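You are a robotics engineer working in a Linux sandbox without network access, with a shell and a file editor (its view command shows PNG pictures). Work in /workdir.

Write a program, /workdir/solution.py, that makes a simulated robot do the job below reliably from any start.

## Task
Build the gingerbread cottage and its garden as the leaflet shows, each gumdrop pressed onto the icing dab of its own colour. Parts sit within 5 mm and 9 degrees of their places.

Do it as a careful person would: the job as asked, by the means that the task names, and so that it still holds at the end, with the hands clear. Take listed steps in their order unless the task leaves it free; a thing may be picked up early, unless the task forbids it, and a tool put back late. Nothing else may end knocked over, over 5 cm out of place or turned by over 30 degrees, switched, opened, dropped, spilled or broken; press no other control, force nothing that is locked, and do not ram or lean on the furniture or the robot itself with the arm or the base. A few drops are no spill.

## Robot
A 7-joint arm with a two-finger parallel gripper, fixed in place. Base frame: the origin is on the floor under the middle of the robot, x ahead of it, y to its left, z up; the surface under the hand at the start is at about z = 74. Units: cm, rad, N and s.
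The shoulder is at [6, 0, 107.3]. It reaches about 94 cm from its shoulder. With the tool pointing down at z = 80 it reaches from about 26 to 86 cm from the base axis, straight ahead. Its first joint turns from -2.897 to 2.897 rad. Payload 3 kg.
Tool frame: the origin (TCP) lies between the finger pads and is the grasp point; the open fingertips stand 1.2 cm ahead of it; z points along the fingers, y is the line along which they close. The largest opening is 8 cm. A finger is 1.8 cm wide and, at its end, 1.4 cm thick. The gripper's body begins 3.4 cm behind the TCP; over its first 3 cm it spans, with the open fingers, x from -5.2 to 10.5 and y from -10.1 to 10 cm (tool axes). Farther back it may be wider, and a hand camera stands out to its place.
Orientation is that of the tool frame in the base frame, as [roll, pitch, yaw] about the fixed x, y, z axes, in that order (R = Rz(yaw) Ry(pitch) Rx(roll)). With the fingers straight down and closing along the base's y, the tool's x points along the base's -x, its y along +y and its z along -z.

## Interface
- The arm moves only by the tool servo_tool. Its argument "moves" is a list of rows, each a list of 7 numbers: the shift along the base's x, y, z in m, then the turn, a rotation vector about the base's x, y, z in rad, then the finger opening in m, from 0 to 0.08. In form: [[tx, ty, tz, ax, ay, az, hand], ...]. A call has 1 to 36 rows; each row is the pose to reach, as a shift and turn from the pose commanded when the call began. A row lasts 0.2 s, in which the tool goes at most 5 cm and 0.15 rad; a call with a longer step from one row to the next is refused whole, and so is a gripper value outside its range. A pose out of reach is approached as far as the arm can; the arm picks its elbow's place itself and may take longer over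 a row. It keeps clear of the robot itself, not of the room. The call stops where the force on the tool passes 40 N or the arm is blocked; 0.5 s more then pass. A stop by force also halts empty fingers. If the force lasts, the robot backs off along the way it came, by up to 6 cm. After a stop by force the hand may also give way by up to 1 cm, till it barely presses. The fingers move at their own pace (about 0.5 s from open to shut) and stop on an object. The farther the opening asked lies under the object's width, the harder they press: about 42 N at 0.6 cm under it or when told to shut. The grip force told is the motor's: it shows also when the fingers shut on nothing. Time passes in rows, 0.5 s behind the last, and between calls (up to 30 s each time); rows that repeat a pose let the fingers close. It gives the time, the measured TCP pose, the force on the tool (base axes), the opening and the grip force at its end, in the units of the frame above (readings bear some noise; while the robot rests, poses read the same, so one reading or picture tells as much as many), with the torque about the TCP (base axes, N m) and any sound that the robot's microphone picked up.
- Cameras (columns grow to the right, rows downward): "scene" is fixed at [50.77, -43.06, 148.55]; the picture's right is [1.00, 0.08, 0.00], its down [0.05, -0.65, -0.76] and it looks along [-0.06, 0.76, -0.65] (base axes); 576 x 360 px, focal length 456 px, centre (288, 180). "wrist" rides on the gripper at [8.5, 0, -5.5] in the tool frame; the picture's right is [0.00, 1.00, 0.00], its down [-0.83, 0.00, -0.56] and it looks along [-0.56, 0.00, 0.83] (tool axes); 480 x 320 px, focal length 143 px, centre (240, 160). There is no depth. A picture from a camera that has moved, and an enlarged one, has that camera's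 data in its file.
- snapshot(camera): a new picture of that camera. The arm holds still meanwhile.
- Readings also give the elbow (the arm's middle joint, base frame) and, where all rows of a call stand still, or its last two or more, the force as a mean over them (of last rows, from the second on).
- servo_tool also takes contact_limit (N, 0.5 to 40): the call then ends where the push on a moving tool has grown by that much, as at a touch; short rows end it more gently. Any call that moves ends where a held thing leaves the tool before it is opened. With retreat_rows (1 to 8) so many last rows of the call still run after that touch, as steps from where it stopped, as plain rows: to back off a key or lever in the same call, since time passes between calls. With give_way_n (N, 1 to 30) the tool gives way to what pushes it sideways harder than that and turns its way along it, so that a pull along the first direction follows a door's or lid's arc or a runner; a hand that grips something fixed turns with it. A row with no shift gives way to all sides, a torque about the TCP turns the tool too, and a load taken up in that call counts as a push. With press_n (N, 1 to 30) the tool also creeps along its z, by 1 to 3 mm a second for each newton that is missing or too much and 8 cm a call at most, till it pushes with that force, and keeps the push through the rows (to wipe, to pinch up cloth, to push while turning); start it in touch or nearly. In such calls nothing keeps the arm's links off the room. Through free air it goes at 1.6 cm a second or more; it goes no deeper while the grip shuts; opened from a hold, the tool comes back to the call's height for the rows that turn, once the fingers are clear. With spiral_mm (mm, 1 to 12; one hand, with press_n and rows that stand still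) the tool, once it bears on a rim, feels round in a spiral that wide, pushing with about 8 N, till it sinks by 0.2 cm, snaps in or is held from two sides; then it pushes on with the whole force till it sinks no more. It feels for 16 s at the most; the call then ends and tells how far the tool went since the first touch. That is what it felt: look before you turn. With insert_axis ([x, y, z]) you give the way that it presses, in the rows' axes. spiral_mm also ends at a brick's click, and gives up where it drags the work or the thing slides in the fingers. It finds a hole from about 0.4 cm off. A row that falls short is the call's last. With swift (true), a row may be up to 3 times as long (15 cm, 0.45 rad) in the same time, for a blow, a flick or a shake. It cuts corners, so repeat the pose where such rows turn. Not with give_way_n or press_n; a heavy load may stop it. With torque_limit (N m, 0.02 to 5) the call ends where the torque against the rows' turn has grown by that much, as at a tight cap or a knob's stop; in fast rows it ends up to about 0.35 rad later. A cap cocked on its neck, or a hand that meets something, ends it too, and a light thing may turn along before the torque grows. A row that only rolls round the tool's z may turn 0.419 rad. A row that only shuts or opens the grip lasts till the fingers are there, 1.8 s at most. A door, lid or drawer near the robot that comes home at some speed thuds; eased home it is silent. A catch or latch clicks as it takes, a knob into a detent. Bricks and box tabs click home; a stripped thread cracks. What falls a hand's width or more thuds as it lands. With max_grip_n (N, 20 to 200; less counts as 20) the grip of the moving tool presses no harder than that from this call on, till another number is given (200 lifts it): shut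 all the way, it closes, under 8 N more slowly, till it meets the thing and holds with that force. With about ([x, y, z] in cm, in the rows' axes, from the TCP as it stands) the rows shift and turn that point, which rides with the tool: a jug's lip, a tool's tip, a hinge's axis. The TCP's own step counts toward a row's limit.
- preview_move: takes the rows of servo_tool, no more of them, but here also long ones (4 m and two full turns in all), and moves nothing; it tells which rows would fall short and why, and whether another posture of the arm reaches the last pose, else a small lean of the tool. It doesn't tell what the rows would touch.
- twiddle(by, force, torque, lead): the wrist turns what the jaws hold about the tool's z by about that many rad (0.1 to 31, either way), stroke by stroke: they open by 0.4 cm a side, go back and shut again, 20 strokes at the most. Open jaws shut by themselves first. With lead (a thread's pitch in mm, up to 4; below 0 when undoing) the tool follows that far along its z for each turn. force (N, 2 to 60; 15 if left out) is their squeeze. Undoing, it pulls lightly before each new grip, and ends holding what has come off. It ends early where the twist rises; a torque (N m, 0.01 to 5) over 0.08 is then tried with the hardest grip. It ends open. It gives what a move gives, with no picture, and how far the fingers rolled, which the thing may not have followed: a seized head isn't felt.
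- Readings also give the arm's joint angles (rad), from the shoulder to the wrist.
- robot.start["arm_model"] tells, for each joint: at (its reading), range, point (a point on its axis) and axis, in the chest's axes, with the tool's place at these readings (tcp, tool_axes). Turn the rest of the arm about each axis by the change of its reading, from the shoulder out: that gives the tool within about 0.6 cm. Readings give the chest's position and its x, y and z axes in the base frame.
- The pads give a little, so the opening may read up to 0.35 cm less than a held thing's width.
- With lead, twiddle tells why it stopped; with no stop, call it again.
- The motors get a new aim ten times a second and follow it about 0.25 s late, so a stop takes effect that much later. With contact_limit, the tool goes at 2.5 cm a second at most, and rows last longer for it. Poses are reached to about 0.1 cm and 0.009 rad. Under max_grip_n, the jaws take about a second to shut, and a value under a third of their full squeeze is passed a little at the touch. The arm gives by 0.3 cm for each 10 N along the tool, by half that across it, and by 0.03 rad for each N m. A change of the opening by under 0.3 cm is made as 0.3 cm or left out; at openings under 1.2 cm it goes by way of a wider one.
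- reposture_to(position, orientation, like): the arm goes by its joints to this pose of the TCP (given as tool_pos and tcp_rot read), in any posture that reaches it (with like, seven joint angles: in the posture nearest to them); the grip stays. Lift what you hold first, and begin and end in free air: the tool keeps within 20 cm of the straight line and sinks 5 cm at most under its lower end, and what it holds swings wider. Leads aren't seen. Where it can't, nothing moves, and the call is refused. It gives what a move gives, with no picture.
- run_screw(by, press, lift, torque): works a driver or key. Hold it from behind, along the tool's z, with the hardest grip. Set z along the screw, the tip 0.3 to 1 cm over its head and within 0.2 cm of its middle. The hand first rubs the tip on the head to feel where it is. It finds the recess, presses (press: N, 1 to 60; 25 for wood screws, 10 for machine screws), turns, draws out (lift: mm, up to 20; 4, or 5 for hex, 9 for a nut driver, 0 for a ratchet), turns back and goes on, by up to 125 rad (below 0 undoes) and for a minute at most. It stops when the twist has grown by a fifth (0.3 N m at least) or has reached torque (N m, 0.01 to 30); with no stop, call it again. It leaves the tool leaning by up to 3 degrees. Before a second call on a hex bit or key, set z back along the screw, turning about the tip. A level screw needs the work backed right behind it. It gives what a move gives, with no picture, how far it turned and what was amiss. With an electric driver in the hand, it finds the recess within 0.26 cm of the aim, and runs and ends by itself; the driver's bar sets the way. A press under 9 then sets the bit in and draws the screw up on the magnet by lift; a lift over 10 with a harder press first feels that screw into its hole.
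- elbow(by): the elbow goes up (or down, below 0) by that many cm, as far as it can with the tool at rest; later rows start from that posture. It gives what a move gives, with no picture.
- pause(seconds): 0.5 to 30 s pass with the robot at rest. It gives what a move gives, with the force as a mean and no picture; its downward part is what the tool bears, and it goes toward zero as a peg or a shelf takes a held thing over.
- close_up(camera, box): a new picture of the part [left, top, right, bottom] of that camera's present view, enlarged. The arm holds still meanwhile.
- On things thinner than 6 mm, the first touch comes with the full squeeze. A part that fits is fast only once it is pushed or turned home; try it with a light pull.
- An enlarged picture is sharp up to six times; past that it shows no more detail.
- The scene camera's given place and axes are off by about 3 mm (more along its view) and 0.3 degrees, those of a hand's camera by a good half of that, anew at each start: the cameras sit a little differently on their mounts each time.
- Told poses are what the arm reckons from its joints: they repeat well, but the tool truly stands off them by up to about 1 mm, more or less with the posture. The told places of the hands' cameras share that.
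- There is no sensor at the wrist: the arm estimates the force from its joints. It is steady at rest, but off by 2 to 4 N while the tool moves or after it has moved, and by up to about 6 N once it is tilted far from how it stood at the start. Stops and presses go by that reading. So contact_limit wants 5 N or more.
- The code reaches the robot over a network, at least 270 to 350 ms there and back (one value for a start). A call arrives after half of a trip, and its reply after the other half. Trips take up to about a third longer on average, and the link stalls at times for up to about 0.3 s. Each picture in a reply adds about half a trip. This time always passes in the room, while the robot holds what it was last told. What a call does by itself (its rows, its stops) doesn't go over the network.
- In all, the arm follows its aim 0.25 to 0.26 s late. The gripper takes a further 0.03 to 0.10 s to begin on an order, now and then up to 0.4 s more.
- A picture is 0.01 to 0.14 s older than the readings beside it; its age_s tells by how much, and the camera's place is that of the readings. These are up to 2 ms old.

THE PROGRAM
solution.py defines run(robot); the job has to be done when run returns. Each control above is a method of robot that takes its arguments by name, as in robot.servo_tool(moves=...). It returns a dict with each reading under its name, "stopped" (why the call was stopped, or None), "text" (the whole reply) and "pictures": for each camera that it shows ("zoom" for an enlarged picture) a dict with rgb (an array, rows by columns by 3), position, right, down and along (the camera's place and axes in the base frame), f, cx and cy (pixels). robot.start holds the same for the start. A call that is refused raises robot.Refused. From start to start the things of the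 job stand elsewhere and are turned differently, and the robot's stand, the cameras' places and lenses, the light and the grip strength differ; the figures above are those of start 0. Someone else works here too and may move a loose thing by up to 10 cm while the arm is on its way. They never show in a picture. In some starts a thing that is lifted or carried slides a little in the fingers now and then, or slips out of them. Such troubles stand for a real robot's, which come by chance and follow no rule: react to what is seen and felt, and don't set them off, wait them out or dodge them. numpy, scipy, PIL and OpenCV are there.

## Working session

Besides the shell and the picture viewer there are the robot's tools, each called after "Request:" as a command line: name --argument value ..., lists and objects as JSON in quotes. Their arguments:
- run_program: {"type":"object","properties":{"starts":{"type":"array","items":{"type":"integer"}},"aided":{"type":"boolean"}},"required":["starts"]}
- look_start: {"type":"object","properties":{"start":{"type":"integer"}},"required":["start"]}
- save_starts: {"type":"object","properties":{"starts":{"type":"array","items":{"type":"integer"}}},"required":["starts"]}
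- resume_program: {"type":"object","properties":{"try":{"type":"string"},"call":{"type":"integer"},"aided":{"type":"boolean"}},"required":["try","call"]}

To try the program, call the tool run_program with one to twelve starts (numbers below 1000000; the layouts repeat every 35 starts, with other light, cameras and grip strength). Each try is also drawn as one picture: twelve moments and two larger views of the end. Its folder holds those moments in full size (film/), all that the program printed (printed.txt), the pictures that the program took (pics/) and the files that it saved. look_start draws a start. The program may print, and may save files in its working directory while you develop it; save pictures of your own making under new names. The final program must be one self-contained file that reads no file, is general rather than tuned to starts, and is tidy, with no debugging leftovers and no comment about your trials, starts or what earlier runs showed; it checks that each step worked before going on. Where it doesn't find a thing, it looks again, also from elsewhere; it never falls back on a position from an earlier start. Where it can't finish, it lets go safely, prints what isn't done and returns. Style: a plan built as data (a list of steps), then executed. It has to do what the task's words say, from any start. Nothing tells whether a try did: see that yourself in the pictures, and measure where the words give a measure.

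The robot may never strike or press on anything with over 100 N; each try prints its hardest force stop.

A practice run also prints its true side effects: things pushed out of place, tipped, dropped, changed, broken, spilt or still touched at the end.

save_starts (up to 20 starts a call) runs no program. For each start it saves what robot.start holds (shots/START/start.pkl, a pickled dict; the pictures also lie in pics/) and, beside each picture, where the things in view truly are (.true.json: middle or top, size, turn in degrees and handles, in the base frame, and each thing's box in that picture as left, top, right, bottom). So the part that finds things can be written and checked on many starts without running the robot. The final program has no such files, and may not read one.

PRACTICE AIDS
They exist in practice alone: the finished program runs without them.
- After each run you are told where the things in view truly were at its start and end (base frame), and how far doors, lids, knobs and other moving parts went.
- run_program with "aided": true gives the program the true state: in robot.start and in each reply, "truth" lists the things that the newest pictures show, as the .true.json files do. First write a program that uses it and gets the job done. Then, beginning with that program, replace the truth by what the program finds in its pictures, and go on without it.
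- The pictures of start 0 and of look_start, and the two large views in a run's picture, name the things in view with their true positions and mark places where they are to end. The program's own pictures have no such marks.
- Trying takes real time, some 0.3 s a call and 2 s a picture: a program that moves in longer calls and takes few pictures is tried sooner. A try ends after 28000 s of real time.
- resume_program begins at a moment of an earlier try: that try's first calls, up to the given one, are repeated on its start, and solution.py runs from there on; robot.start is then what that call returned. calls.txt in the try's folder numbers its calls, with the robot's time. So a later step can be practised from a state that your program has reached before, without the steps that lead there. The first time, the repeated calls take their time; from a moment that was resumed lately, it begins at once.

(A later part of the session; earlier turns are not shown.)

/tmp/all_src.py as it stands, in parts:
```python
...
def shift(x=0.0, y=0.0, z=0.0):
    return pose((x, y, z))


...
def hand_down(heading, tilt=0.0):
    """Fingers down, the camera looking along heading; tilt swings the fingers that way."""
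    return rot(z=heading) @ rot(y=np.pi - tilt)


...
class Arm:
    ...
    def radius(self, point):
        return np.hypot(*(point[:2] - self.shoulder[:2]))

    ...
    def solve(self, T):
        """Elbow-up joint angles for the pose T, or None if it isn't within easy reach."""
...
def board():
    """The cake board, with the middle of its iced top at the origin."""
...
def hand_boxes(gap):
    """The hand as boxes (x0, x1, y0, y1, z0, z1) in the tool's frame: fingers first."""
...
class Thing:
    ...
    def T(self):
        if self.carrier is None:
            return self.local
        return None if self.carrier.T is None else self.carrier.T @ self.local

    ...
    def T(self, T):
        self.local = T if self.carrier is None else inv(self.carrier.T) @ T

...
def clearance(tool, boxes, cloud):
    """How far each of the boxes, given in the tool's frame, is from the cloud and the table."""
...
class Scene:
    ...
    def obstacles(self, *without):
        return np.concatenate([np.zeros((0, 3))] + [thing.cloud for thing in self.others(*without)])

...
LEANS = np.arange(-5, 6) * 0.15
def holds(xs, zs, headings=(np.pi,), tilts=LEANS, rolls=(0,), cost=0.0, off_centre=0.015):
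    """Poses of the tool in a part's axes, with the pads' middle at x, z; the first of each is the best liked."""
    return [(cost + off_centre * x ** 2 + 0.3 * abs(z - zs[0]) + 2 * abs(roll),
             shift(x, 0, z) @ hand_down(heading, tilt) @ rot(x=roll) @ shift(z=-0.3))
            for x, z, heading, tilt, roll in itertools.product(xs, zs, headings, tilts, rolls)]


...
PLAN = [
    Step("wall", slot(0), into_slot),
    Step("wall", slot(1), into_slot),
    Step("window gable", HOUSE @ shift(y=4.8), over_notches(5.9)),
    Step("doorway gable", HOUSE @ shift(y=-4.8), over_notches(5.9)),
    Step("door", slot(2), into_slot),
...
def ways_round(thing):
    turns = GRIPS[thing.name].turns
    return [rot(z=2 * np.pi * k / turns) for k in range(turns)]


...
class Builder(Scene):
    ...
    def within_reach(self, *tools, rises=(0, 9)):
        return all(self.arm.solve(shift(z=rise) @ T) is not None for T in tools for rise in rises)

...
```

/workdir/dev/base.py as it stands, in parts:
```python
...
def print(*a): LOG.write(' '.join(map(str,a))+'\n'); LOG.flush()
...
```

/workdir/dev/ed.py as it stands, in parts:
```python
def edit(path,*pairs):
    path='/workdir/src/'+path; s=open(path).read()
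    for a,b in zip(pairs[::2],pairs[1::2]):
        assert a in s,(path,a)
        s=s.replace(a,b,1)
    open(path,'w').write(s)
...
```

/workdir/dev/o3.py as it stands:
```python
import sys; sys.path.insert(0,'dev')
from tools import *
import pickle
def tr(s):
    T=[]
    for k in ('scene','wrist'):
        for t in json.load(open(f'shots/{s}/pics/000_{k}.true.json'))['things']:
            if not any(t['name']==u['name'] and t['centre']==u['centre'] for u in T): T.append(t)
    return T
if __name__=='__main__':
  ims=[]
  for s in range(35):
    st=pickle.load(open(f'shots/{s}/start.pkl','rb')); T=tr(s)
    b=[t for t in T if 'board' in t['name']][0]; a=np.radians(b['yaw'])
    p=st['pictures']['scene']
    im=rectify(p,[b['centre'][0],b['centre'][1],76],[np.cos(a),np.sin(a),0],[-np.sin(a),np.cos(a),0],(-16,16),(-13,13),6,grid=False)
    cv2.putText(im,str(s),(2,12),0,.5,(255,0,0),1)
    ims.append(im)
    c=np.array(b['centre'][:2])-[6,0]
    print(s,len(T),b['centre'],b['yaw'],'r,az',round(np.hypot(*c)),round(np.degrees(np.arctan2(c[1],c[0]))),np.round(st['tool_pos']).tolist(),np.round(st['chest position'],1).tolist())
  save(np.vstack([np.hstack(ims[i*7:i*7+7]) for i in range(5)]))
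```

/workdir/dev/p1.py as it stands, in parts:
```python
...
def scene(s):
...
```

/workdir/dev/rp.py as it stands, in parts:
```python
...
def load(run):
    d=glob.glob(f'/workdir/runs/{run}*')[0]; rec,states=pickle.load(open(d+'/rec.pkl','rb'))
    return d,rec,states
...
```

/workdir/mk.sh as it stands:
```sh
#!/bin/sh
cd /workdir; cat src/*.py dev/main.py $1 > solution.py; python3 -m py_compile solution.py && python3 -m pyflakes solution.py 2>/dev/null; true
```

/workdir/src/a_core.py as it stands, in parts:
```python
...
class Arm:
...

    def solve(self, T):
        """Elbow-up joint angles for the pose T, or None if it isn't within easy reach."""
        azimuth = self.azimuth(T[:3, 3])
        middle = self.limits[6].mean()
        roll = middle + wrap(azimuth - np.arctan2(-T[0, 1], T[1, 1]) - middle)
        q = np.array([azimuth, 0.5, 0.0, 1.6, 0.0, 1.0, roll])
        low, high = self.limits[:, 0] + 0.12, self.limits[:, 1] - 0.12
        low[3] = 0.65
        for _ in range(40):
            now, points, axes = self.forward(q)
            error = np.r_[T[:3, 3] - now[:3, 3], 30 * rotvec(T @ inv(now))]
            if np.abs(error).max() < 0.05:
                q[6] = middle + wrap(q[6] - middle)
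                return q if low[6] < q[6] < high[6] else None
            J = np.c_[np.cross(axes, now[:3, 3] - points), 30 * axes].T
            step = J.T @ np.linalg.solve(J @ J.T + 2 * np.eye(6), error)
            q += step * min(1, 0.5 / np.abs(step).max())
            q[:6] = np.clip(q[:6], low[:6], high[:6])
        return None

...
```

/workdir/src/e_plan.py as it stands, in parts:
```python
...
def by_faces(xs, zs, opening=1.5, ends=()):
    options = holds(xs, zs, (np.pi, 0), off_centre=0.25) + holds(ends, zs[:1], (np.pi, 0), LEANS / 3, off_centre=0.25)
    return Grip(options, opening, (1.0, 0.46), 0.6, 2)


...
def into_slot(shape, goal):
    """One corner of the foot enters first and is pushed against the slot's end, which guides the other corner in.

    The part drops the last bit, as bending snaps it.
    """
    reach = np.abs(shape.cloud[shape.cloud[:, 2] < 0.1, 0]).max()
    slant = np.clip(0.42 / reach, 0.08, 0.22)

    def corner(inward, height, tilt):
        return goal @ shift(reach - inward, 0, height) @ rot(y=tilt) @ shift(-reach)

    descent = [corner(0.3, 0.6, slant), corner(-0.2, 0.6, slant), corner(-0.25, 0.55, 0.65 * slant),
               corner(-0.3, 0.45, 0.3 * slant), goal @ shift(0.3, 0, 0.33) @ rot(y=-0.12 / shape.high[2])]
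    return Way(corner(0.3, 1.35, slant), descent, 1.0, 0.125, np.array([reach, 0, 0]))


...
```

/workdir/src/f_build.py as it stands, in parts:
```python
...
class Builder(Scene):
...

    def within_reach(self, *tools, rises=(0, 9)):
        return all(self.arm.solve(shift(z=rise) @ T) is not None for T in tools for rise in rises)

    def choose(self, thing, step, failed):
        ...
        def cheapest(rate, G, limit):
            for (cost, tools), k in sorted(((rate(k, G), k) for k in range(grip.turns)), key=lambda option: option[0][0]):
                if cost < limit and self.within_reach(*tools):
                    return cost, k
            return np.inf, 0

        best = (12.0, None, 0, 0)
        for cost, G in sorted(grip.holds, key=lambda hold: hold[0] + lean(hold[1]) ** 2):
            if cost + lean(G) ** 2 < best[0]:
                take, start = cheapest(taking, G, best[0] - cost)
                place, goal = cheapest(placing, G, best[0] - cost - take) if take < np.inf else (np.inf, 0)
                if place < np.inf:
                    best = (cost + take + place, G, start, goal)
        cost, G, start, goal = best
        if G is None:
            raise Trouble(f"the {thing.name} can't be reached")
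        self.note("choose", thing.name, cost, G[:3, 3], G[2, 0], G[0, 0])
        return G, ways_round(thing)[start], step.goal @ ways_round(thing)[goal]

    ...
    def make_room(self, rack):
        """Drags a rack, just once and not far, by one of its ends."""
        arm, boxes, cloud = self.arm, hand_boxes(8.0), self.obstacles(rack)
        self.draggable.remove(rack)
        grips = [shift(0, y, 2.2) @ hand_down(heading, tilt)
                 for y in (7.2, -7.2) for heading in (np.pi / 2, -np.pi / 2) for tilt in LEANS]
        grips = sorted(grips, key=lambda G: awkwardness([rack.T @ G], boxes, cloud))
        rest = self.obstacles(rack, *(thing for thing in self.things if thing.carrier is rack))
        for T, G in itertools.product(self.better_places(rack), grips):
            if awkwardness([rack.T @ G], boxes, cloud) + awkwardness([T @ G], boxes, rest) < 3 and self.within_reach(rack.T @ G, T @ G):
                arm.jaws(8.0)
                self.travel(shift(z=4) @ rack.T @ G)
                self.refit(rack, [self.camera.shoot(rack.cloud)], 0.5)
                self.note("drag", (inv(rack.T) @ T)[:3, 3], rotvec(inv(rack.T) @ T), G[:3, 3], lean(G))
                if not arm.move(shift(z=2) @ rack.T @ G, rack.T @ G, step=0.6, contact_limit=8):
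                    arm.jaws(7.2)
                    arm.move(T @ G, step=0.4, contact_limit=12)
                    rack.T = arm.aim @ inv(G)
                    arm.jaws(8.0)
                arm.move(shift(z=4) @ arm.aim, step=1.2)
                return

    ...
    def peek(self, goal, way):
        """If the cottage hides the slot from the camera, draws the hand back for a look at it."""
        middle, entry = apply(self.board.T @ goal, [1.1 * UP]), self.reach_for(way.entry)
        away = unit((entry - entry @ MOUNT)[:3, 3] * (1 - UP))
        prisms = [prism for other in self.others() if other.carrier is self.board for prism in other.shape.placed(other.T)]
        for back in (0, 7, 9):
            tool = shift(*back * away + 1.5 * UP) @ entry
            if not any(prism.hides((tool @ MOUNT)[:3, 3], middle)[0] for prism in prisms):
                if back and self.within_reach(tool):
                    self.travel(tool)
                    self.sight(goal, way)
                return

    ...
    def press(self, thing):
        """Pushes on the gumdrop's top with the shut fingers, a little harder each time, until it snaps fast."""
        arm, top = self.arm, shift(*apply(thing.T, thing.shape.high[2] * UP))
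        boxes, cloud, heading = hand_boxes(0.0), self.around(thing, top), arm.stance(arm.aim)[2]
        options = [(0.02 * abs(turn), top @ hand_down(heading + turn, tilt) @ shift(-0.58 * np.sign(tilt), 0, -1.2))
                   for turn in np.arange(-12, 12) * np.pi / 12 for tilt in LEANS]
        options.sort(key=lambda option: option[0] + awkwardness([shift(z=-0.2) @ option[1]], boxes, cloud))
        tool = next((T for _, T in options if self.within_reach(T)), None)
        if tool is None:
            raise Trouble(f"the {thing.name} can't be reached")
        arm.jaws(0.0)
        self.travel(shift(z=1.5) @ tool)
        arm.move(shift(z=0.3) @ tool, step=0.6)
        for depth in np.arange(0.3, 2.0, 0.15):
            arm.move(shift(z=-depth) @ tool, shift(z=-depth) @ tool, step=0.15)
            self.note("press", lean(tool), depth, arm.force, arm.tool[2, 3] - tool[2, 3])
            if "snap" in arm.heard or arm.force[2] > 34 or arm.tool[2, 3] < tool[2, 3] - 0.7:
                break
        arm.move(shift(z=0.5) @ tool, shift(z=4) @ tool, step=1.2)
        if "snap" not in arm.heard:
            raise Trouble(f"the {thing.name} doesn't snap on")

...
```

```bash
cd /workdir && cat src/d_scene.py; cat dev/main.py dev/ed.py dev/sum.py dev/p1.py dev/p5.py
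```

```text
# ------------------------------------------------------------------ what is where

FULL_TURN = np.arange(45) * 2 * np.pi / 45
# how a thing is searched for: its yaws, pixels per cm, and the slack of its fit (shifts and turns, in its own axes)
SEARCH = {
    "board": (FULL_TURN, 1.6, [0.5, 0.5, 0.02, 0.001, 0.001, 0.04]),
    "rack": (FULL_TURN, 2.0, [0.5, 0.5, 0.02, 0.001, 0.001, 0.04]),
    "roof": (FULL_TURN[:23], 3.0, [0.5, 0.5, 0.2, 0.02, 0.02, 0.05]),
    "wafer": (FULL_TURN[:23], 3.5, [0.5, 0.5, 0.3, 0.001, 0.03, 0.05]),
    "gumdrop": ([0.0], 5.0, [0.5, 0.5, 0.3, 0.001, 0.001, 0.001]),
}
LEVELS = {"board": TABLE + 2, "rack": TABLE}
IN_RACK = [0.4, 0.2, 0.03, 0.03, 0.004, 0.02]


class Thing:
    """A thing with its pose, which rides with its carrier: the rack that it stands in, or the board."""

    def __init__(self, name, carrier=None, local=None):
        self.name, self.kind, self.shape = name, name.split()[-1], SHAPES[name]
        self.carrier, self.local = carrier, local
        self.on_edge = any(name == part for content in RACKS.values() for part, _ in content)
        self.placed = False

    @property
    def T(self):
        if self.carrier is None:
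            return self.local
        return None if self.carrier.T is None else self.carrier.T @ self.local

    @T.setter
    def T(self, T):
        self.local = T if self.carrier is None else inv(self.carrier.T) @ T

    @property
    def cloud(self):
        return apply(self.T, self.shape.cloud)


def box_round(point, half, height=0.0):
    return point + np.array(list(itertools.product((-half, half), (-half, half), (-height, height))))


def clearance(tool, boxes, cloud):
    """How far each of the boxes, given in the tool's frame, is from the cloud and the table."""
    local = apply(inv(tool), cloud)
    local = local[((local > boxes[:, 0::2].min(0) - 3) & (local < boxes[:, 1::2].max(0) + 3)).all(1), None]
    beyond = np.maximum(boxes[:, 0::2] - local, local - boxes[:, 1::2])
    distance = np.linalg.norm(np.maximum(beyond, 0), axis=2) + np.minimum(beyond.max(2), 0)
    lowest = np.minimum(boxes[:, 0::2] * tool[2, :3], boxes[:, 1::2] * tool[2, :3]).sum(1) + tool[2, 3]
    return np.minimum(distance.min(0, initial=3.0), lowest - TABLE)


class Scene:
    """Knows the things on the table, finds them and moves the hand about between them."""

    def __init__(self, robot):
        self.arm = Arm(robot)
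        self.camera = Camera(self.arm)
        self.board, self.leaflet = Thing("board"), Thing("leaflet")
        self.things = [self.board, self.leaflet]
        for name, content in RACKS.items():
            rack = Thing(name)
            self.things += [rack] + [Thing(part, rack, shift(0, y, 0.8)) for part, y in content]
        self.things += [Thing(name) for name in ("roof", "roof", "wafer", *(colour + " gumdrop" for colour in DABS))]
        self.held, self.hold = None, np.eye(4)

    def others(self, *without):
        return [thing for thing in self.things if thing.T is not None and thing is not self.held and thing not in without]

    def obstacles(self, *without):
        return np.concatenate([np.zeros((0, 3))] + [thing.cloud for thing in self.others(*without)])

    def blockers(self, thing):
        """The prisms that may hide a part of the thing from the camera."""
        near = self.arm.aim[:3, 3] if thing is self.held else thing.T[:3, 3]
        prisms = [prism for other in self.others(thing) if np.linalg.norm((other.T[:3, 3] - near)[:2]) < 28
                  for prism in other.shape.placed(other.T) if prism.high - prism.low > 0.02]
        if self.held not in (None, thing):
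            prisms += self.held.shape.placed(self.arm.aim @ self.hold)
        return prisms

    def boxes(self):
        """The hand with what it holds."""
        boxes = hand_boxes(self.arm.gap)
        if self.held:
            cloud = apply(self.hold, self.held.shape.cloud)
            boxes = np.r_[boxes, [np.c_[cloud.min(0), cloud.max(0)].ravel()]]
        return boxes

    def route(self, goal):
        """Poses up, across and down to the goal, high enough to pass over everything and within reach."""
        arm, cloud, boxes, routes = self.arm, self.obstacles(), self.boxes(), []
        joints = arm.solve(goal)
        for rise, inward in itertools.product(np.arange(0, 41, 2), (0, 4, 9)):
            height = min(arm.aim[2, 3], goal[2, 3]) + rise
            start, end = (shift(z=max(0, height - T[2, 3])) @ T for T in (arm.aim, goal))
            way = arm.arc(start, end, joints, inward)
            if rise == 40 or all(clearance(T, boxes, cloud).min() > 2.5 for T in [start, way[-1], *way]):
                routes.append(arm.line(arm.aim, start, 2.5) + [start] + way + arm.line(end, goal, 2.5))
                if all(arm.solve(T) is not None for T in way[1:-1:2]):
                    return routes[-1]
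                if len(routes) == 6:
                    break
        return routes[0]

    def travel(self, goal):
        for _ in range(3):
            if not self.held:
                self.arm.raise_elbow()
            stop = self.arm.follow(self.route(goal))
            if stop != "fell short":
                break
            self.note("short", self.arm.joints, (self.arm.tool - goal)[:3, 3])
            self.arm.raise_elbow()
        if stop:
            raise Trouble(f"the arm was stopped on its way ({stop})")

    def viewpoints(self, point, height, slant=0.0, facing=None):
        """Poses from which the camera looks at the point, the handiest first, each from another side."""
        arm, cloud, boxes, found = self.arm, self.obstacles(), self.boxes(), []
        headings = arm.azimuth(point) + np.arange(4) * np.pi / 2 if facing is None else facing
        for heading in headings:
            for tilt, more, extra in ((-0.3, 0, 0), (-0.3, 0, 6), (0, 0.3, 0), (0.2, 0.5, 0), (-0.6, -0.3, 0), (0, 0.4, 8)):
                eye = point + (height + extra) * (UP - np.tan(slant + more) * rot(z=heading)[:3, 0])
                T = shift(*eye) @ hand_down(heading, tilt + 0.7 * slant) @ shift(*-MOUNT[:3, 3])
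                q = arm.solve(T)
                if slant + more < 1 and q is not None and q[3] > 1.0 and clearance(T, boxes, cloud).min() > 2.5:
                    found.append((abs(q[6] - arm.joints[6]) + 5 * abs(more) + 0.1 * extra, T))
                    break
        return [T for _, T in sorted(found, key=lambda pair: pair[0])]

    def spot(self, thing, view, near, radius):
        """Searches the picture for the thing, with all that it carries. Returns a score and the pose."""
        yaws, scale, _ = SEARCH[thing.kind]
        prisms = thing.shape.prisms + [prism for other in self.things if other.carrier is thing
                                       for prism in other.shape.placed(other.local)]
        taken = [(other.T, other.shape.high[:2] + min(thing.shape.high[:2]) / 2) for other in self.others(thing)
                 if other.kind in ("board", "rack") or other.name == thing.name]
        return search(view, prisms, np.r_[near[:2], LEVELS.get(thing.kind, TABLE)], radius, yaws, scale, taken)

    def refit(self, thing, views, reach, slack=None, enough=0.5):
        """Fits the thing's pose to the pictures. Returns whether it is there."""
        slack = SEARCH[thing.kind][2] if slack is None else slack
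        T = shift(*thing.T[:2, 3], LEVELS[thing.kind]) @ rot(z=yaw_of(thing.T)) if thing.kind in LEVELS else thing.T
        T, share = fit(views, thing.shape, T, slack, reach, self.blockers(thing))
        self.note("refit", thing.name, share, (inv(thing.T) @ T)[:3, 3], rotvec(inv(thing.T) @ T))
        if share > enough:
            thing.T = T
        return share > enough

    def turn_right_way(self, rack, view):
        """A rack looks the same either way round, so the outlines of the biscuits in it decide."""
        def agreement(T):
            rack.T = T
            return sum(fit([view], part.shape, part.T, IN_RACK, 0.5, self.blockers(part))[1]
                       for part in self.others() if part.carrier is rack)

        rack.T = max((rack.T, rack.T @ rot(z=np.pi)), key=agreement)

    def sweep(self, azimuth, offsets):
        """Pictures from high up, at these angles round the shoulder."""
        for offset in offsets:
            point = self.arm.polar(azimuth + offset, 60, TABLE)
            self.travel(shift(*point + 42 * UP) @ hand_down(azimuth + offset + np.pi / 2, -0.3) @ shift(*-MOUNT[:3, 3]))
            yield self.camera.shoot(apply(shift(*point) @ rot(z=azimuth + offset), box_round(0, 1) * [32, 20, 0]))

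    def survey(self):
        """Finds the board, where the fixed camera points or else anywhere in reach, and then all the rest."""
        arm, fixed = self.arm, self.arm.robot.start["pictures"]["scene"]
        focus = np.array(fixed["position"]) + np.array(fixed["along"]) * (TABLE - fixed["position"][2]) / fixed["along"][2]
        arm.move(shift(z=max(0, TABLE + 32 - arm.aim[2, 3])) @ arm.aim)
        for view in self.sweep(arm.azimuth(focus), (0, -0.4, 0.4, 0.8, -0.8, -1.2)):
            palest = view.rgb.min(2)
            self.camera.balance(view, view.rgb[palest >= np.percentile(palest, 97)])
            score, T = self.spot(self.board, view, view.eye, 26)
            if score > 0.33:
                self.board.T = T
                if self.refit(self.board, [view], 1.0):
                    break
        else:
            raise Trouble("the cake board isn't in sight")
        icing = apply(self.board.T, np.mgrid[-13:13.1, -10:10.1, 0:1].reshape(3, -1).T)
        self.camera.balance(view, view.sample(view.project(icing)[None])[0])
        calibrated, views = self.camera.calibrate(), []
        for view in self.sweep(arm.azimuth(self.board.T[:3, 3]), (-0.7, -0.35, 0, 0.35, 0.7)):
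            views.append(view)
            calibrated = calibrated or self.camera.calibrate()
        self.find_leaflet()
        for thing in self.things[2:]:
            if thing.carrier is None:
                score, T = max((self.spot(thing, view, view.eye, 32) for view in views), key=lambda pair: pair[0])
                thing.T = T if score > 0.4 else None
                self.note("survey", thing.name, score, T[:3, 3])

    def find_leaflet(self):
        """The leaflet stands behind the board and is only in the way; its foot tells where."""
        arm, middle = self.arm, self.board.T[:3, 3]
        azimuth = arm.azimuth(middle)
        near = arm.polar(azimuth, arm.radius(middle) + 24, TABLE)
        self.travel(shift(*arm.polar(azimuth, arm.radius(middle) - 5, TABLE + 36)) @ hand_down(azimuth, -0.1))
        view = self.camera.shoot(box_round(near, 34))
        foot = Prism("paper", rectangle(-21, 21, 0, 4), -0.3, 0, self.leaflet.shape.prisms[0].frame)
        score, T = search(view, [foot], near, 12, azimuth - np.pi / 2 + np.arange(-5, 6) * 0.14, 1.5)
        self.note("leaflet", score, T[:3, 3], self.camera.white, self.camera.amend[:3, 3])
        if score > 0.25:
            self.leaflet.T = T
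            self.refit(self.leaflet, [view], 2.0, [2, 2, 0.05, 0.003, 0.003, 0.1])

    def locate(self, thing):
        """Finds a thing on the table afresh: where it last was, from two sides, then all over. Returns the picture."""
        for wide in (False, True):
            if wide:
                views = self.sweep(self.arm.azimuth(self.board.T[:3, 3]), (0.9, 0.55, 0.2, -0.15, -0.5, -0.85))
                score, T = max((self.spot(thing, view, view.eye, 34) for view in views), key=lambda pair: pair[0])
                thing.T = T if score > 0.3 else None
            if thing.T is None:
                continue
            near, size = thing.T[:3, 3], max(thing.shape.high[:2])
            for viewpoint in self.viewpoints(near, 22 + size)[:2]:
                self.travel(viewpoint)
                view = self.camera.shoot(box_round(near, 8 + size / 2))
                score, T = self.spot(thing, view, near, 12)
                self.note("spot", thing.name, score, T[:3, 3] - near)
                if score > 0.4:
                    thing.T = T
                    if self.refit(thing, [view], 0.7):
                        if thing.kind == "rack":
                            self.turn_right_way(thing, view)
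                        return view
        raise Trouble(f"the {thing.name} isn't in sight")

    def examine(self, thing):
        """Measures a part that should stand in its rack or on the board, a biscuit by its face. Returns the picture."""
        middle, expected, blockers = apply(thing.T, thing.shape.middle), thing.T, self.blockers(thing)
        marks = apply(expected, thing.shape.marks[:, 0] + 0.1 * unit(thing.shape.marks[:, 2:].sum(1)))

        def hidden(T):
            return np.any([prism.hides((T @ MOUNT)[:3, 3], marks) for prism in blockers], 0).mean().round(1)

        if thing.on_edge:
            viewpoints = self.viewpoints(middle, 19, 0.65, yaw_of(expected) + np.pi / 2 + np.array([0, np.pi, 0.5, np.pi - 0.5]))
            slack, starts = [0.5, 0.1, 0.4, 0.04, 0.08, 0.03], [shift(), shift(z=1), shift(1.3), shift(-1.3)]
            starts += [shift(-2 * tilt, 0, 0.5) @ rot(y=tilt) for tilt in (0.2, -0.2, 0.4, -0.4)]
        else:
            viewpoints = self.viewpoints(middle, 19, 0.65) if thing.kind == "gumdrop" else self.viewpoints(middle, 22)
            slack, starts = [0.6, 0.6, 0.15, 0.03, 0.05, 0.08], [shift(), shift(1.2), shift(-1.2), shift(y=1.2), shift(y=-1.2)]
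        for viewpoint in sorted(viewpoints, key=hidden)[:2]:
            self.travel(viewpoint)
            view = self.camera.shoot(np.r_[thing.cloud, box_round(middle, 5, 3)])
            self.refit(thing.carrier, [view], 0.4, [0.1, 0.1, 0.02, 0.001, 0.001, 0.003])
            blockers, best = self.blockers(thing), (None, 0.6)
            for start in starts:
                best = max(best, fit([view], thing.shape, thing.T @ start, slack, 0.9, blockers), key=lambda pair: pair[1])
                if best[1] > 0.8:
                    break
            if best[0] is not None:
                self.note("examine", best[1], (inv(thing.T) @ best[0])[:3, 3], rotvec(inv(thing.T) @ best[0]))
                thing.T = best[0]
                return view
        raise Trouble(f"the {thing.name} isn't where it should be")

# ---- dev hook
import pickle, traceback, copy, time as _time
_LOG=open('log.txt','w')
def _f(x):
    if isinstance(x,(np.ndarray,np.floating,float)): return str(np.round(x,3).tolist()).replace(', ',' ')
    return str(x)
class Spy:
    def __init__(s,r): s._r=r; s.start=r.start; s.Refused=r.Refused; s.n=0; s.now=r.start.get('truth',[]); s.rec=[('start',{},s.slim(r.start))]
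    def slim(s,rep):
        rep=dict(rep); rep['pictures']={k:{a:b for a,b in p.items() if a!='rgb'} for k,p in rep.get('pictures',{}).items()}; return rep
    def __getattr__(s,k):
        f=getattr(s._r,k)
        def g(**kw):
            rep=f(**kw); s.n+=1; s.rec.append((k,kw,s.slim(rep)))
            if rep.get('truth'): s.now=rep['truth']
            for l in rep['text'].split('\n'):
                if 'heard' in l: log('SOUND',l[-100:])
            if rep.get('stopped'): log('STOP',str(rep['stopped'])[:100],rep['contact_force'])
            return rep
        return g
SPY=None
def log(*a): _LOG.write(f'{SPY.n if SPY else 0} '+' '.join(_f(x) for x in a)+'\n'); _LOG.flush()
Builder.note=lambda self,*a: log(*a)
Scene.note=lambda self,*a: log(*a)
_do=Builder.do
def _do2(self,step):
    log('=== STEP',step.part,'clock',self.arm.reply['clock'])
    SPY.states[SPY.n]=(PLAN_INDEX(step),[(t.name,None if t.carrier is None else self.things.index(t.carrier),t.local) for t in self.things],self.camera.white,self.camera.amend,self.arm.aim,self.arm.opening)
    return _do(self,step)
PLAN_INDEX=lambda step:[k for k,s in enumerate(PLAN) if s is step][0]
Builder.do=_do2
_run=run
def run(robot):
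    global SPY
    SPY=Spy(robot); SPY.states={}
    try: _run(SPY)
    except Exception: log('EXC',traceback.format_exc()[-900:])
    finally:
        log('END clock',SPY.rec[-1][2].get('clock')); pickle.dump((SPY.rec,SPY.states),open('rec.pkl','wb')); pickle.dump(SPY.shots,open('shots.pkl','wb'))
_init=Builder.__init__
def _init2(self,robot):
    _init(self,robot); SPY.b=self; SPY.shots={}
Builder.__init__=_init2
_shoot=Camera.shoot
def _shoot2(self,points):
    v=_shoot(self,points); b=SPY.b
    SPY.shots[SPY.n]=([(t.name,None if t.carrier is None else b.things.index(t.carrier),t.local) for t in b.things],None if b.held is None else b.things.index(b.held),b.hold,self.white,self.amend,b.arm.aim,b.arm.gap)
    return v
Camera.shoot=_shoot2

def edit(path,*pairs):
    path='/workdir/src/'+path; s=open(path).read()
    for a,b in zip(pairs[::2],pairs[1::2]):
        assert a in s,(path,a)
        s=s.replace(a,b,1)
    open(path,'w').write(s)
def between(path,a,b,new):
    path='/workdir/src/'+path; s=open(path).read(); i=s.index(a); j=s.index(b,i); open(path,'w').write(s[:i]+new+s[j:])
A,B,C,D,E,F='a_core.py b_shapes.py c_view.py d_scene.py e_plan.py f_build.py'.split()
import sys,glob,re
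for d in sorted(glob.glob(f'/workdir/runs/{sys.argv[1]}*')):
    o=d.split('/')[-1]+':'; P=None
    for l in open(d+'/log.txt'):
        w=l.split()
        if len(w)<2 or not w[0].isdigit(): continue
        n=w[0]
        if w[1]=='===': o+=f' |{n} '+''.join(x[:3] for x in w[3:w.index('clock')][:1])+' '
        elif w[1]=='stage': o+=('s' if w[2]=='None' else 'S')+(f'{float(w[3]):.2f}'[1:] if float(w[3])>.15 else '')
        elif w[1]=='entry': o+='e'
        elif w[1]=='slid': o+=f'~{float(w[3]):.1f}'
        elif w[1]=='pinch': o+='P' if float(w[2])>.52 else ''
        elif w[1]=='gauge': o+=('G' if w[2]!='None' else '')+(f'g{float(w[3]):.2f}' if abs(float(w[3]))>.1 else '')
        elif w[1]=='sight' and w[2]=='False': o+='B'
        elif w[1]=='inspect':
            if float(w[2])>.22 or float(w[3])>.06: o+=f'({float(w[2]):.2f} r{float(w[3]):.2f})'
        elif w[1]=='trouble': o+=f'<{n} '+' '.join(w[2:])[:70].replace('the ','')+'>'
        elif w[1]=='SOUND': o+=f'!' if 'snap' in l else f'<{n} {l.strip().split("SOUND")[1][-40:]}>'
        elif w[1]=='press': P=l
        elif w[1]=='STOP' and 'as much as was asked' not in l: o+=f'<{n} STOP {l.split(":")[1][:32] if ":" in l else l[:50]}>'
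        elif w[1]=='EXC': o+=' EXC '+[x for x in open(d+'/log.txt').read().split('EXC')[1].split('\n') if x.strip()][-2][-80:]
        elif w[1]=='END': o+=f' END {n}'
    p=open(d+'/printed.txt').read().strip()
    print(o+('\n   PRINTED: '+p[-300:] if p else ''))
from lib import *
import time, json
os=__import__('os'); os.chdir('/workdir')
from o3 import tr
class R0: pass
def scene(s):
    r=R0(); r.start=pickle.load(open(f'/workdir/shots/{s}/start.pkl','rb')); b=Builder(r); T=tr(s)
    b.board.T=tpose([t for t in T if 'board' in t['name']][0])
    for rack in [t for t in b.things if t.kind=='rack']:
        names=[n for n,y in RACKS[rack.name]]; L=[t for t in T if nm(t) in names]
        c=np.mean([t['centre'] for t in L],0); F=shift(c[0],c[1],74)@rot(z=np.radians(L[0]['yaw']))
        k=[t for t in L if nm(t) in('doorway gable','forked tree')][0]; y=dict(RACKS[rack.name])[nm(k)]
        if apply(inv(F),k['centre'])[1]*y<0: F=F@rot(z=np.pi)
        rack.T=F
    used=[]
    for th in b.things:
        if th.kind in('roof','wafer','gumdrop'):
            L=[t for t in T if nm(t)==th.name and t not in used]
            if L: th.T=tpose(L[0]); used.append(L[0])
            else: th.T=shift(*b.arm.polar(b.arm.azimuth(b.board.T[:3,3])-.8,60,74))
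    az=b.arm.azimuth(b.board.T[:3,3]); u=np.array([np.cos(az),np.sin(az),0]); far=(b.board.cloud@u).max()
    p=b.board.T[:3,3]+u*(far-b.board.T[:3,3]@u+3); b.leaflet.T=shift(p[0],p[1],74)@rot(z=az-np.pi/2)
    v=View(r.start['pictures']['scene'],np.array([200,200,195.]),np.eye(4),8); v.hand=[]
    icing=apply(b.board.T, np.mgrid[-13:13.1, -10:10.1, 0:1].reshape(3, -1).T); w=np.array([200,200,195.])*np.median(v.sample(v.project(icing)[None])[0],0)
    v=View(r.start['pictures']['scene'],w,np.eye(4),8); v.hand=[]
    foot = Prism("paper", rectangle(-21, 21, 0, 4), -0.3, 0, b.leaflet.shape.prisms[0].frame)
    sc,F=search(v,[foot],b.arm.polar(az,b.arm.radius(b.board.T[:3,3])+24,74),12,az-np.pi/2+np.arange(-5,6)*.14,1.5)
    F,q=fit([v],b.leaflet.shape,F,[2,2,.05,.003,.003,.1],2); b.lq=q
    if q>.5: b.leaflet.T=F
    return b
if __name__=='__main__':
  for s in map(int,sys.argv[1:]):
    b=scene(s); o=f'{s}({b.lq:.1f}):'
    for step in PLAN:
        th=next(t for t in b.things if t.name==step.part and t.carrier is not b.board); t0=time.time()
        try: G,turn,goal=b.choose(th,step,[])
        except Trouble as e: o+=f' {e} r={b.arm.radius(th.T[:3,3]):.0f} rel={np.degrees(wrap(yaw_of(th.T)-b.arm.azimuth(th.T[:3,3]))):.0f}'; th.carrier,th.local,th.placed=b.board,step.goal,True; continue
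        way=step.way(th.shape,goal); bx=hand_boxes(GRIPS[th.name].opening); cl=b.obstacles(th)
        c1=clearance(th.T@turn@G,bx,cl); c2=np.min([clearance(b.board.T@P@G,bx,cl) for P in (way.entry,*way.descent)],0)
        tl=np.arccos(-G[2,2]*.99999)*np.sign(G[2,0])
        if (th.name=="fence" or min(c1[8:].min(),c2[8:].min())<.6 or min(c1[:8].min(),c2[:8].min())<0): o+=f' {th.name[:5]}[{tl:.2f}{"" if G[0,0]>0 else "far"} {c1[:8].min():.1f}/{c1[8:].min():.1f} {c2[:8].min():.1f}/{c2[8:].min():.1f}'+(f" x{apply(G,[0,0,.3])[0]:.1f} z{apply(G,[0,0,.3])[2]:.1f}" if th.name in('fence','door') else '')+(f' t{time.time()-t0:.0f}' if time.time()-t0>8 else '')+']'
        th.carrier,th.local,th.placed=b.board,goal,True
    print(o,flush=True)
from p1 import *
s=int(sys.argv[1]); b=scene(s)
for step in PLAN[:10]:
    th=next(t for t in b.things if t.name==step.part and t.carrier is not b.board); th.carrier,th.local,th.placed=b.board,step.goal,True
th=[t for t in b.things if t.name=='fence'][0]; step=PLAN[10]; bx=hand_boxes(1.5); cl=b.obstacles(th)
for k,t2 in enumerate(ways_round(th)):
    goal=b.board.T@step.goal@t2; way=step.way(th.shape,goal); sg=-1 if k==0 else 1
    for x in (2.2,2.8,3.1):
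      for h in (0,np.pi):
        o=f'k{k} x{x} h{h:.0f}: '
        for tl in (-.1,0,.1,.2,.3):
            G=shift(sg*x,0,3.65)@hand_down(h,tl*(-sg if h==0 else sg))@shift(z=-.3)
            tools=[P@G for P in (way.entry,*way.descent)]
            c=[clearance(T,bx,cl)[8:].min() for T in tools]; q=[b.arm.solve(T) for T in tools]
            o+=f' {tl}: {min(c):.2f}@{np.argmin(c)} '+''.join('x' if v is None else '.' for v in q)+('' if b.within_reach(*tools,rises=(9,)) else 'R')
        print(o)
```

```bash
cd /workdir && ./mk.sh && cd dev && cat lib.py && python3 -c "
import pickle,numpy as np
s=pickle.load(open('/workdir/shots/20/start.pkl','rb'));print(s['arm_model'])
" && python3 p5.py 20 && python3 p5.py 31
```

```text
import glob,sys
sys.path.insert(0,'/workdir/dev')
_src=''.join(open(f).read() for f in sorted(glob.glob('/workdir/src/*.py')))
open('/tmp/all_src.py','w').write(_src)
exec(compile(_src,'/tmp/all_src.py','exec'))
from ds import *
np.set_printoptions(precision=3,suppress=True,linewidth=170)
MOUNT0=np.eye(4); MOUNT0[:3,:3]=Rotation.from_matrix(np.array([[0,1,0],[-.827,0,-.5622],[-.5622,0,.827]]).T).as_matrix(); MOUNT0[:3,3]=[8.5,0,-5.5]
STARTS=[38,48,60,63,67,49]
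WHITE={38:[212,203,188],48:[195,189,184],60:[181,186,187],63:[215,212,204],67:[198,206,205],49:[200,197,191]}
def V(d,s,amend=np.eye(4)): return View(d['pic'],np.array(WHITE[s],float),amend,d['gap'])
def overlay(v,items,k=2):
    im=cv2.resize(np.clip(v.rgb*200,0,255).astype(np.uint8),None,fx=k,fy=k,interpolation=cv2.INTER_CUBIC)
    for shape,T,*bl in items:
        sg=trace(v,shape,T,.1,bl[0] if bl else ())
        if not sg: continue
        g,w=misfit(v,sg,T,.03); uv=(v.project(apply(T,sg['points']))+.5)*k-.5
        for p,gg,ww,o in zip(uv,g,w,sg['outline']):
            cv2.circle(im,(int(round(p[0]*4)),int(round(p[1]*4))),4,((0,255,0) if o else (0,255,255)) if abs(gg)<3.5 and ww>.01 else (255,0,255) if o else (0,0,255),-1,shift=2)
    return im
def tpose(t,name=None):
    z=t['foot_top_z'][0] if 'board' not in t['name'] else 76
    return shift(*t['centre'][:2],z)@rot(z=np.radians(t['yaw']+90*('wafer' in t['name'])))
NAMES={'gingerbread side wall':'wall','window gable':'window gable','doorway gable':'doorway gable','gingerbread fence':'fence','red gingerbread door':'door','pointed tree half':'pointed tree','forked tree half':'forked tree','gingerbread roof panel':'roof','wafer roll':'wafer','iced cake board':'board'}
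def nm(t): return NAMES.get(t['name'],t['name'])
{'at': [0.63338, -0.31224, 0.03211, 2.45655, 0.01309, 0.99658, 0.65712], 'range': [[-2.86234, 2.86234], [-1.72788, 1.72788], [-2.86234, 2.86234], [0.10472, 3.03687], [-2.86234, 2.86234], [-0.57596, 3.12414], [-3.64774, 2.07694]], 'point': [[6.0, 0.0, 0.0], [6.0, 0.0, 0.0], [-1.83, -5.75, 30.07], [4.34, -0.89, 32.61], [33.36, 21.64, 18.7], [33.36, 21.64, 18.7], [40.32, 27.02, 8.0]], 'axis': [[0.0, 0.0, 1.0], [-0.5918, 0.8061, 0.0], [-0.2476, -0.1818, 0.9516], [-0.6161, 0.7876, -0.0098], [0.6648, 0.5133, -0.5427], [-0.6105, 0.792, 0.0012], [-0.0003, 0.0013, -1.0]], 'slides': [False, False, False, False, False, False, False], 'tcp': [40.32, 27.03, -2.0], 'tool_axes': [[-1.0, 0.0003, 0.0003], [0.0003, 1.0, 0.0013], [-0.0003, 0.0013, -1.0]]}
k0 x2.2 h0:  -0.1: -1.11@2 ...... 0: -0.69@2 ...... 0.1: -0.53@2 .....xR 0.2: -0.11@2 ....xxR 0.3: 0.29@2 xxxxxxR
k0 x2.2 h3:  -0.1: -1.11@2 ...... 0: -0.69@2 ...... 0.1: -0.53@2 .....xR 0.2: -0.11@2 ...xxxR 0.3: 0.29@2 xxxxxxR
k0 x2.8 h0:  -0.1: -0.81@2 ...... 0: -0.37@2 ......R 0.1: 0.06@2 .....xR 0.2: 0.47@2 xx.xxxR 0.3: 0.86@2 xxxxxxR
k0 x2.8 h3:  -0.1: -0.81@2 ...... 0: -0.37@2 ......R 0.1: 0.06@2 .....xR 0.2: 0.47@2 xx.xxxR 0.3: 0.86@2 xxxxxxR
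k0 x3.1 h0:  -0.1: -0.51@2 ...... 0: -0.07@2 ......R 0.1: 0.36@2 ....xxR 0.2: 0.77@2 xx.xxxR 0.3: 1.15@2 xxxxxxR
k0 x3.1 h3:  -0.1: -0.51@2 ...... 0: -0.07@2 ......R 0.1: 0.36@2 ....xxR 0.2: 0.77@2 xx.xxxR 0.3: 1.15@2 xxxxxxR
k1 x2.2 h0:  -0.1: -0.09@5 ..x...R 0: 0.45@5 xxxx..R 0.1: 0.95@5 xxxxx.R 0.2: 1.36@5 xxxxxxR 0.3: 1.70@5 xxxxxxR
k1 x2.2 h3:  -0.1: -0.09@5 ......R 0: 0.45@5 xxxx..R 0.1: 0.95@5 xxxxx.R 0.2: 1.36@5 xxxxxxR 0.3: 1.70@5 xxxxxxR
k1 x2.8 h0:  -0.1: 0.26@5 xxx...R 0: 0.88@5 xxxxx.R 0.1: 1.38@5 xxxxxxR 0.2: 1.75@5 xxxxxxR 0.3: 2.07@5 xxxxxxR
k1 x2.8 h3:  -0.1: 0.26@5 xxx...R 0: 0.88@5 xxxxx.R 0.1: 1.38@5 xxxxxxR 0.2: 1.75@5 xxxxxxR 0.3: 2.07@5 xxxxxxR
k1 x3.1 h0:  -0.1: 0.45@5 xxx...R 0: 1.07@5 xxxxx.R 0.1: 1.58@5 xxxxxxR 0.2: 1.96@5 xxxxxxR 0.3: 2.16@5 xxxxxxR
k1 x3.1 h3:  -0.1: 0.45@5 xxx...R 0: 1.07@5 xxxxx.R 0.1: 1.58@5 xxxxxxR 0.2: 1.96@5 xxxxxxR 0.3: 2.16@5 xxxxxxR
k0 x2.2 h0:  -0.1: -1.11@2 ...... 0: -0.69@2 ...... 0.1: -0.53@2 .....xR 0.2: -0.60@5 ...xxxR 0.3: -1.26@5 xxxxxxR
k0 x2.2 h3:  -0.1: -1.11@2 ...... 0: -0.69@2 ...... 0.1: -0.53@2 .....xR 0.2: -0.11@2 ...xxxR 0.3: 0.29@2 xxxxxxR
k0 x2.8 h0:  -0.1: -0.81@2 ...... 0: -0.37@2 ...... 0.1: -0.28@5 ....xxR 0.2: -1.07@5 xx.xxxR 0.3: -1.32@5 xxxxxxR
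k0 x2.8 h3:  -0.1: -0.81@2 ...... 0: -0.37@2 ...... 0.1: 0.06@2 ....xxR 0.2: 0.47@2 xx.xxxR 0.3: 0.86@2 xxxxxxR
k0 x3.1 h0:  -0.1: -0.51@2 ...... 0: -0.07@2 .....x 0.1: -0.58@5 ....xxR 0.2: -1.22@5 xxxxxxR 0.3: -1.32@5 xxxxxxR
k0 x3.1 h3:  -0.1: -0.51@2 ...... 0: -0.07@2 .....x 0.1: 0.36@2 ....xxR 0.2: 0.77@2 xxxxxxR 0.3: 1.15@2 xxxxxxR
k1 x2.2 h0:  -0.1: -0.09@5 ..x... 0: 0.45@5 xxxxx.R 0.1: 0.95@5 xxxxxxR 0.2: 1.36@5 xxxxxxR 0.3: 1.14@2 xxxxxxR
k1 x2.2 h3:  -0.1: -0.09@5 ..x... 0: -0.61@2 xxxxx.R 0.1: -1.22@2 xxxxxxR 0.2: -1.32@2 xxxxxxR 0.3: -1.42@1 xxxxxxR
k1 x2.8 h0:  -0.1: 0.26@5 xxx...R 0: 0.88@5 xxxxx.R 0.1: 1.38@5 xxxxxxR 0.2: 1.74@2 xxxxxxR 0.3: 0.56@2 xxxxxxR
k1 x2.8 h3:  -0.1: -0.25@2 xxx...R 0: -0.86@2 xxxxx.R 0.1: -1.22@1 xxxxxxR 0.2: -1.32@1 xxxxxxR 0.3: -1.32@4 xxxxxxR
k1 x3.1 h0:  -0.1: 0.45@5 xxxx..R 0: 1.07@5 xxxxx.R 0.1: 1.58@5 xxxxxxR 0.2: 1.46@2 xxxxxxR 0.3: 0.28@2 xxxxxxR
k1 x3.1 h3:  -0.1: -0.55@2 xxxx..R 0: -1.13@2 xxxxx.R 0.1: -1.22@2 xxxxxxR 0.2: -1.32@1 xxxxxxR 0.3: -1.27@0 xxxxxxR
```

```bash
cd /workdir/dev && python3 - <<'E'
from ed import *
edit(A,'''    def solve(self, T):
        """Elbow-up joint angles for the pose T, or None if it isn't within easy reach."""''','''    def solve(self, T, margin=0.12):
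        """Elbow-up joint angles for the pose T, or None if it needs a joint within margin of its stop or a stretched arm."""''',
'''        low, high = self.limits[:, 0] + 0.12, self.limits[:, 1] - 0.12
        low[3] = 0.65''','''        low, high = self.limits[:, 0] + margin, self.limits[:, 1] - margin
        low[3] = 0.53 + margin''')
E
cat > p6.py <<'E'
from p1 import *
s=int(sys.argv[1]); b=scene(s)
for step in PLAN[:10]:
    th=next(t for t in b.things if t.name==step.part and t.carrier is not b.board); th.carrier,th.local,th.placed=b.board,step.goal,True
th=[t for t in b.things if t.name=='fence'][0]; step=PLAN[10]; bx=hand_boxes(1.5); cl=b.obstacles(th)
def q_of(T):
    for m in (.12,.06,.02,-.02,-.1,-.2):
        q=b.arm.solve(T,m)
        if q is not None: return m,q
    return None,None
for k,t2 in enumerate(ways_round(th)):
    goal=b.board.T@step.goal@t2; way=step.way(th.shape,goal); sg=-1 if k==0 else 1
    for x in (2.8,):
      for h in (0,np.pi):
        for tl in (-.1,-.05,0,.1,.15):
            G=shift(sg*x,0,3.65)@hand_down(h,tl*(-sg if h==0 else sg))@shift(z=-.3)
            tools=[P@G for P in (way.entry,*way.descent)]
            c=[clearance(T,bx,cl)[8:].min() for T in tools]; 
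            if min(c)<0.15: continue
            print(k,x,round(h),tl,round(min(c),2),[q_of(T)[0] for T in tools],[q_of(shift(z=r)@tools[0])[0] for r in (3,6,9,12)],q_of(tools[0])[1], b.arm.radius(tools[0][:3,3]).round())
E
python3 p6.py 20; python3 p6.py 31
```

```text
0 2.8 0 0.15 0.27 [0.12, 0.12, 0.12, 0.12, 0.06, 0.06] [0.12, 0.06, 0.12, 0.12] [-0.108  0.074  0.001  2.902  0.004  0.156 -0.215] 34.0
0 2.8 3 0.15 0.27 [0.12, 0.12, 0.12, 0.12, 0.06, 0.06] [0.06, 0.06, 0.12, 0.12] [-0.108  0.073  0.004  2.903  0.02   0.155 -3.369] 34.0
1 2.8 0 -0.1 0.26 [0.06, 0.06, 0.06, 0.12, 0.12, 0.12] [0.06, 0.06, 0.06, 0.06] [-0.12   0.103  0.026  2.927  0.084  0.073 -3.423] 34.0
1 2.8 0 -0.05 0.61 [0.06, 0.06, 0.06, 0.06, 0.12, 0.12] [0.06, 0.02, 0.02, 0.06] [-0.2    0.113  0.144  2.946  0.251 -0.006 -3.555] 34.0
1 2.8 0 0 0.88 [0.06, 0.06, 0.02, 0.06, 0.06, 0.12] [-0.02, 0.02, 0.02, 0.02] [-0.438  0.133  0.366  2.97   0.232 -0.093 -3.557] 34.0
1 2.8 0 0.1 1.38 [0.02, 0.02, 0.02, 0.02, 0.06, 0.06] [-0.02, -0.02, -0.1, -0.1] [-0.157  0.177 -0.097  3.    -0.378 -0.279 -3.121] 33.0
1 2.8 0 0.15 1.57 [-0.02, 0.02, -0.02, 0.02, 0.02, 0.06] [0.02, -0.1, -0.1, -0.1] [-0.182  0.206 -0.065  3.019 -0.314 -0.373 -3.181] 33.0
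1 2.8 3 -0.1 0.26 [0.06, 0.06, 0.06, 0.12, 0.12, 0.12] [0.06, 0.06, 0.06, 0.06] [-0.118  0.104  0.019  2.926  0.061  0.073 -0.263] 34.0
1 2.8 3 -0.05 0.61 [0.06, 0.06, 0.06, 0.06, 0.12, 0.12] [0.06, 0.02, 0.02, 0.06] [-0.19   0.113  0.126  2.947  0.217 -0.006 -0.386] 34.0
1 2.8 3 0 0.88 [0.06, 0.06, 0.02, 0.06, 0.06, 0.12] [0.02, 0.02, 0.02, 0.02] [-0.411  0.132  0.333  2.97   0.205 -0.093 -0.392] 34.0
1 2.8 3 0.1 1.38 [0.02, 0.02, 0.02, 0.02, 0.06, 0.06] [-0.02, -0.02, -0.1, -0.1] [-0.147  0.177 -0.103  3.    -0.367 -0.278  0.016] 33.0
1 2.8 3 0.15 1.57 [-0.02, 0.02, -0.02, 0.02, 0.02, 0.06] [0.02, -0.1, -0.1, -0.1] [-0.175  0.205 -0.067  3.019 -0.304 -0.372 -0.043] 33.0
0 2.8 3 0.15 0.27 [0.12, 0.12, 0.12, 0.12, None, None] [0.12, 0.12, 0.12, 0.12] [0.966 1.203 0.001 0.814 0.002 1.135 0.285] 79.0
1 2.8 0 -0.1 0.26 [-0.02, None, None, 0.12, 0.12, 0.12] [0.06, 0.06, 0.06, -0.02] [0.962 1.371 0.004 0.518 0.008 1.29  0.279] 80.0
1 2.8 0 -0.05 0.61 [None, None, None, None, 0.12, 0.12] [None, None, None, None] None 80.0
1 2.8 0 0 0.88 [None, None, None, None, None, 0.12] [None, None, None, None] None 80.0
1 2.8 0 0.1 1.38 [None, None, None, None, None, None] [None, None, None, None] None 80.0
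1 2.8 0 0.15 1.57 [None, None, None, None, None, None] [None, None, None, None] None 80.0
```

```bash
cd /workdir/dev && python3 - <<'E'
from ed import *
edit(E,'slant = np.clip(0.42 / reach, 0.08, 0.22)','slant = np.clip(0.3 / reach, 0.08, 0.22)',
'holds(ends, zs[:1], (np.pi, 0), LEANS / 3, off_centre=0.25)','holds(ends, zs[::2], (np.pi, 0), LEANS / 4, off_centre=0.25)')
edit(F,'''    def within_reach(self, *tools, rises=(0, 9)):
        return all(self.arm.solve(shift(z=rise) @ T) is not None for T in tools for rise in rises)
''','''    def strain(self, *tools):
        """Nothing if the arm reaches these poses, and some way above them, with ease; infinite if it doesn't at all."""
        for cost, margin, rise in ((0, 0.12, 9), (2, 0.04, 3)):
            if all(self.arm.solve(T, margin) is not None for tool in tools for T in (tool, shift(z=rise) @ tool)):
                return cost
        return np.inf
''',
'''            for (cost, tools), k in sorted(((rate(k, G), k) for k in range(grip.turns)), key=lambda option: option[0][0]):
                if cost < limit and self.within_reach(*tools):
                    return cost, k
            return np.inf, 0
''','''            found = (np.inf, 0)
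            for (cost, tools), k in sorted(((rate(k, G), k) for k in range(grip.turns)), key=lambda option: option[0][0]):
                if cost < min(limit, found[0]):
                    found = min(found, (cost + self.strain(*tools), k))
            return found
''',
'''                if place < np.inf:
''','''                if cost + take + place < best[0]:
''',
'< 3 and self.within_reach(rack.T @ G, T @ G):','< 3 and not self.strain(rack.T @ G, T @ G):',
'if back and self.within_reach(tool):','if back and not self.strain(tool):',
'if self.within_reach(T)), None)','if not self.strain(T)), None)')
E
python3 p1.py 20 & python3 p1.py 31; wait
```

```text
31(0.9): door[0.15far 0.1/0.5 0.4/1.1 x0.6 z5.2] fence[-0.11far 1.0/3.0 2.3/0.3 x2.8 z3.9 t18] fence[-0.45 1.2/0.6 1.8/1.3 x0.8 z3.6] red g[0.30 0.5/3.0 0.8/0.5]
20(1.0): fence[-0.15 0.8/3.0 2.0/0.5 x1.5 z3.7 t19] fence[-0.30 1.3/3.0 1.9/0.7 x0.8 z3.6] red g[0.30 0.4/1.2 0.8/0.5]
```

```bash
cd /workdir && ./mk.sh && cp -r src /tmp/src_050
```

```text
(no output)
```

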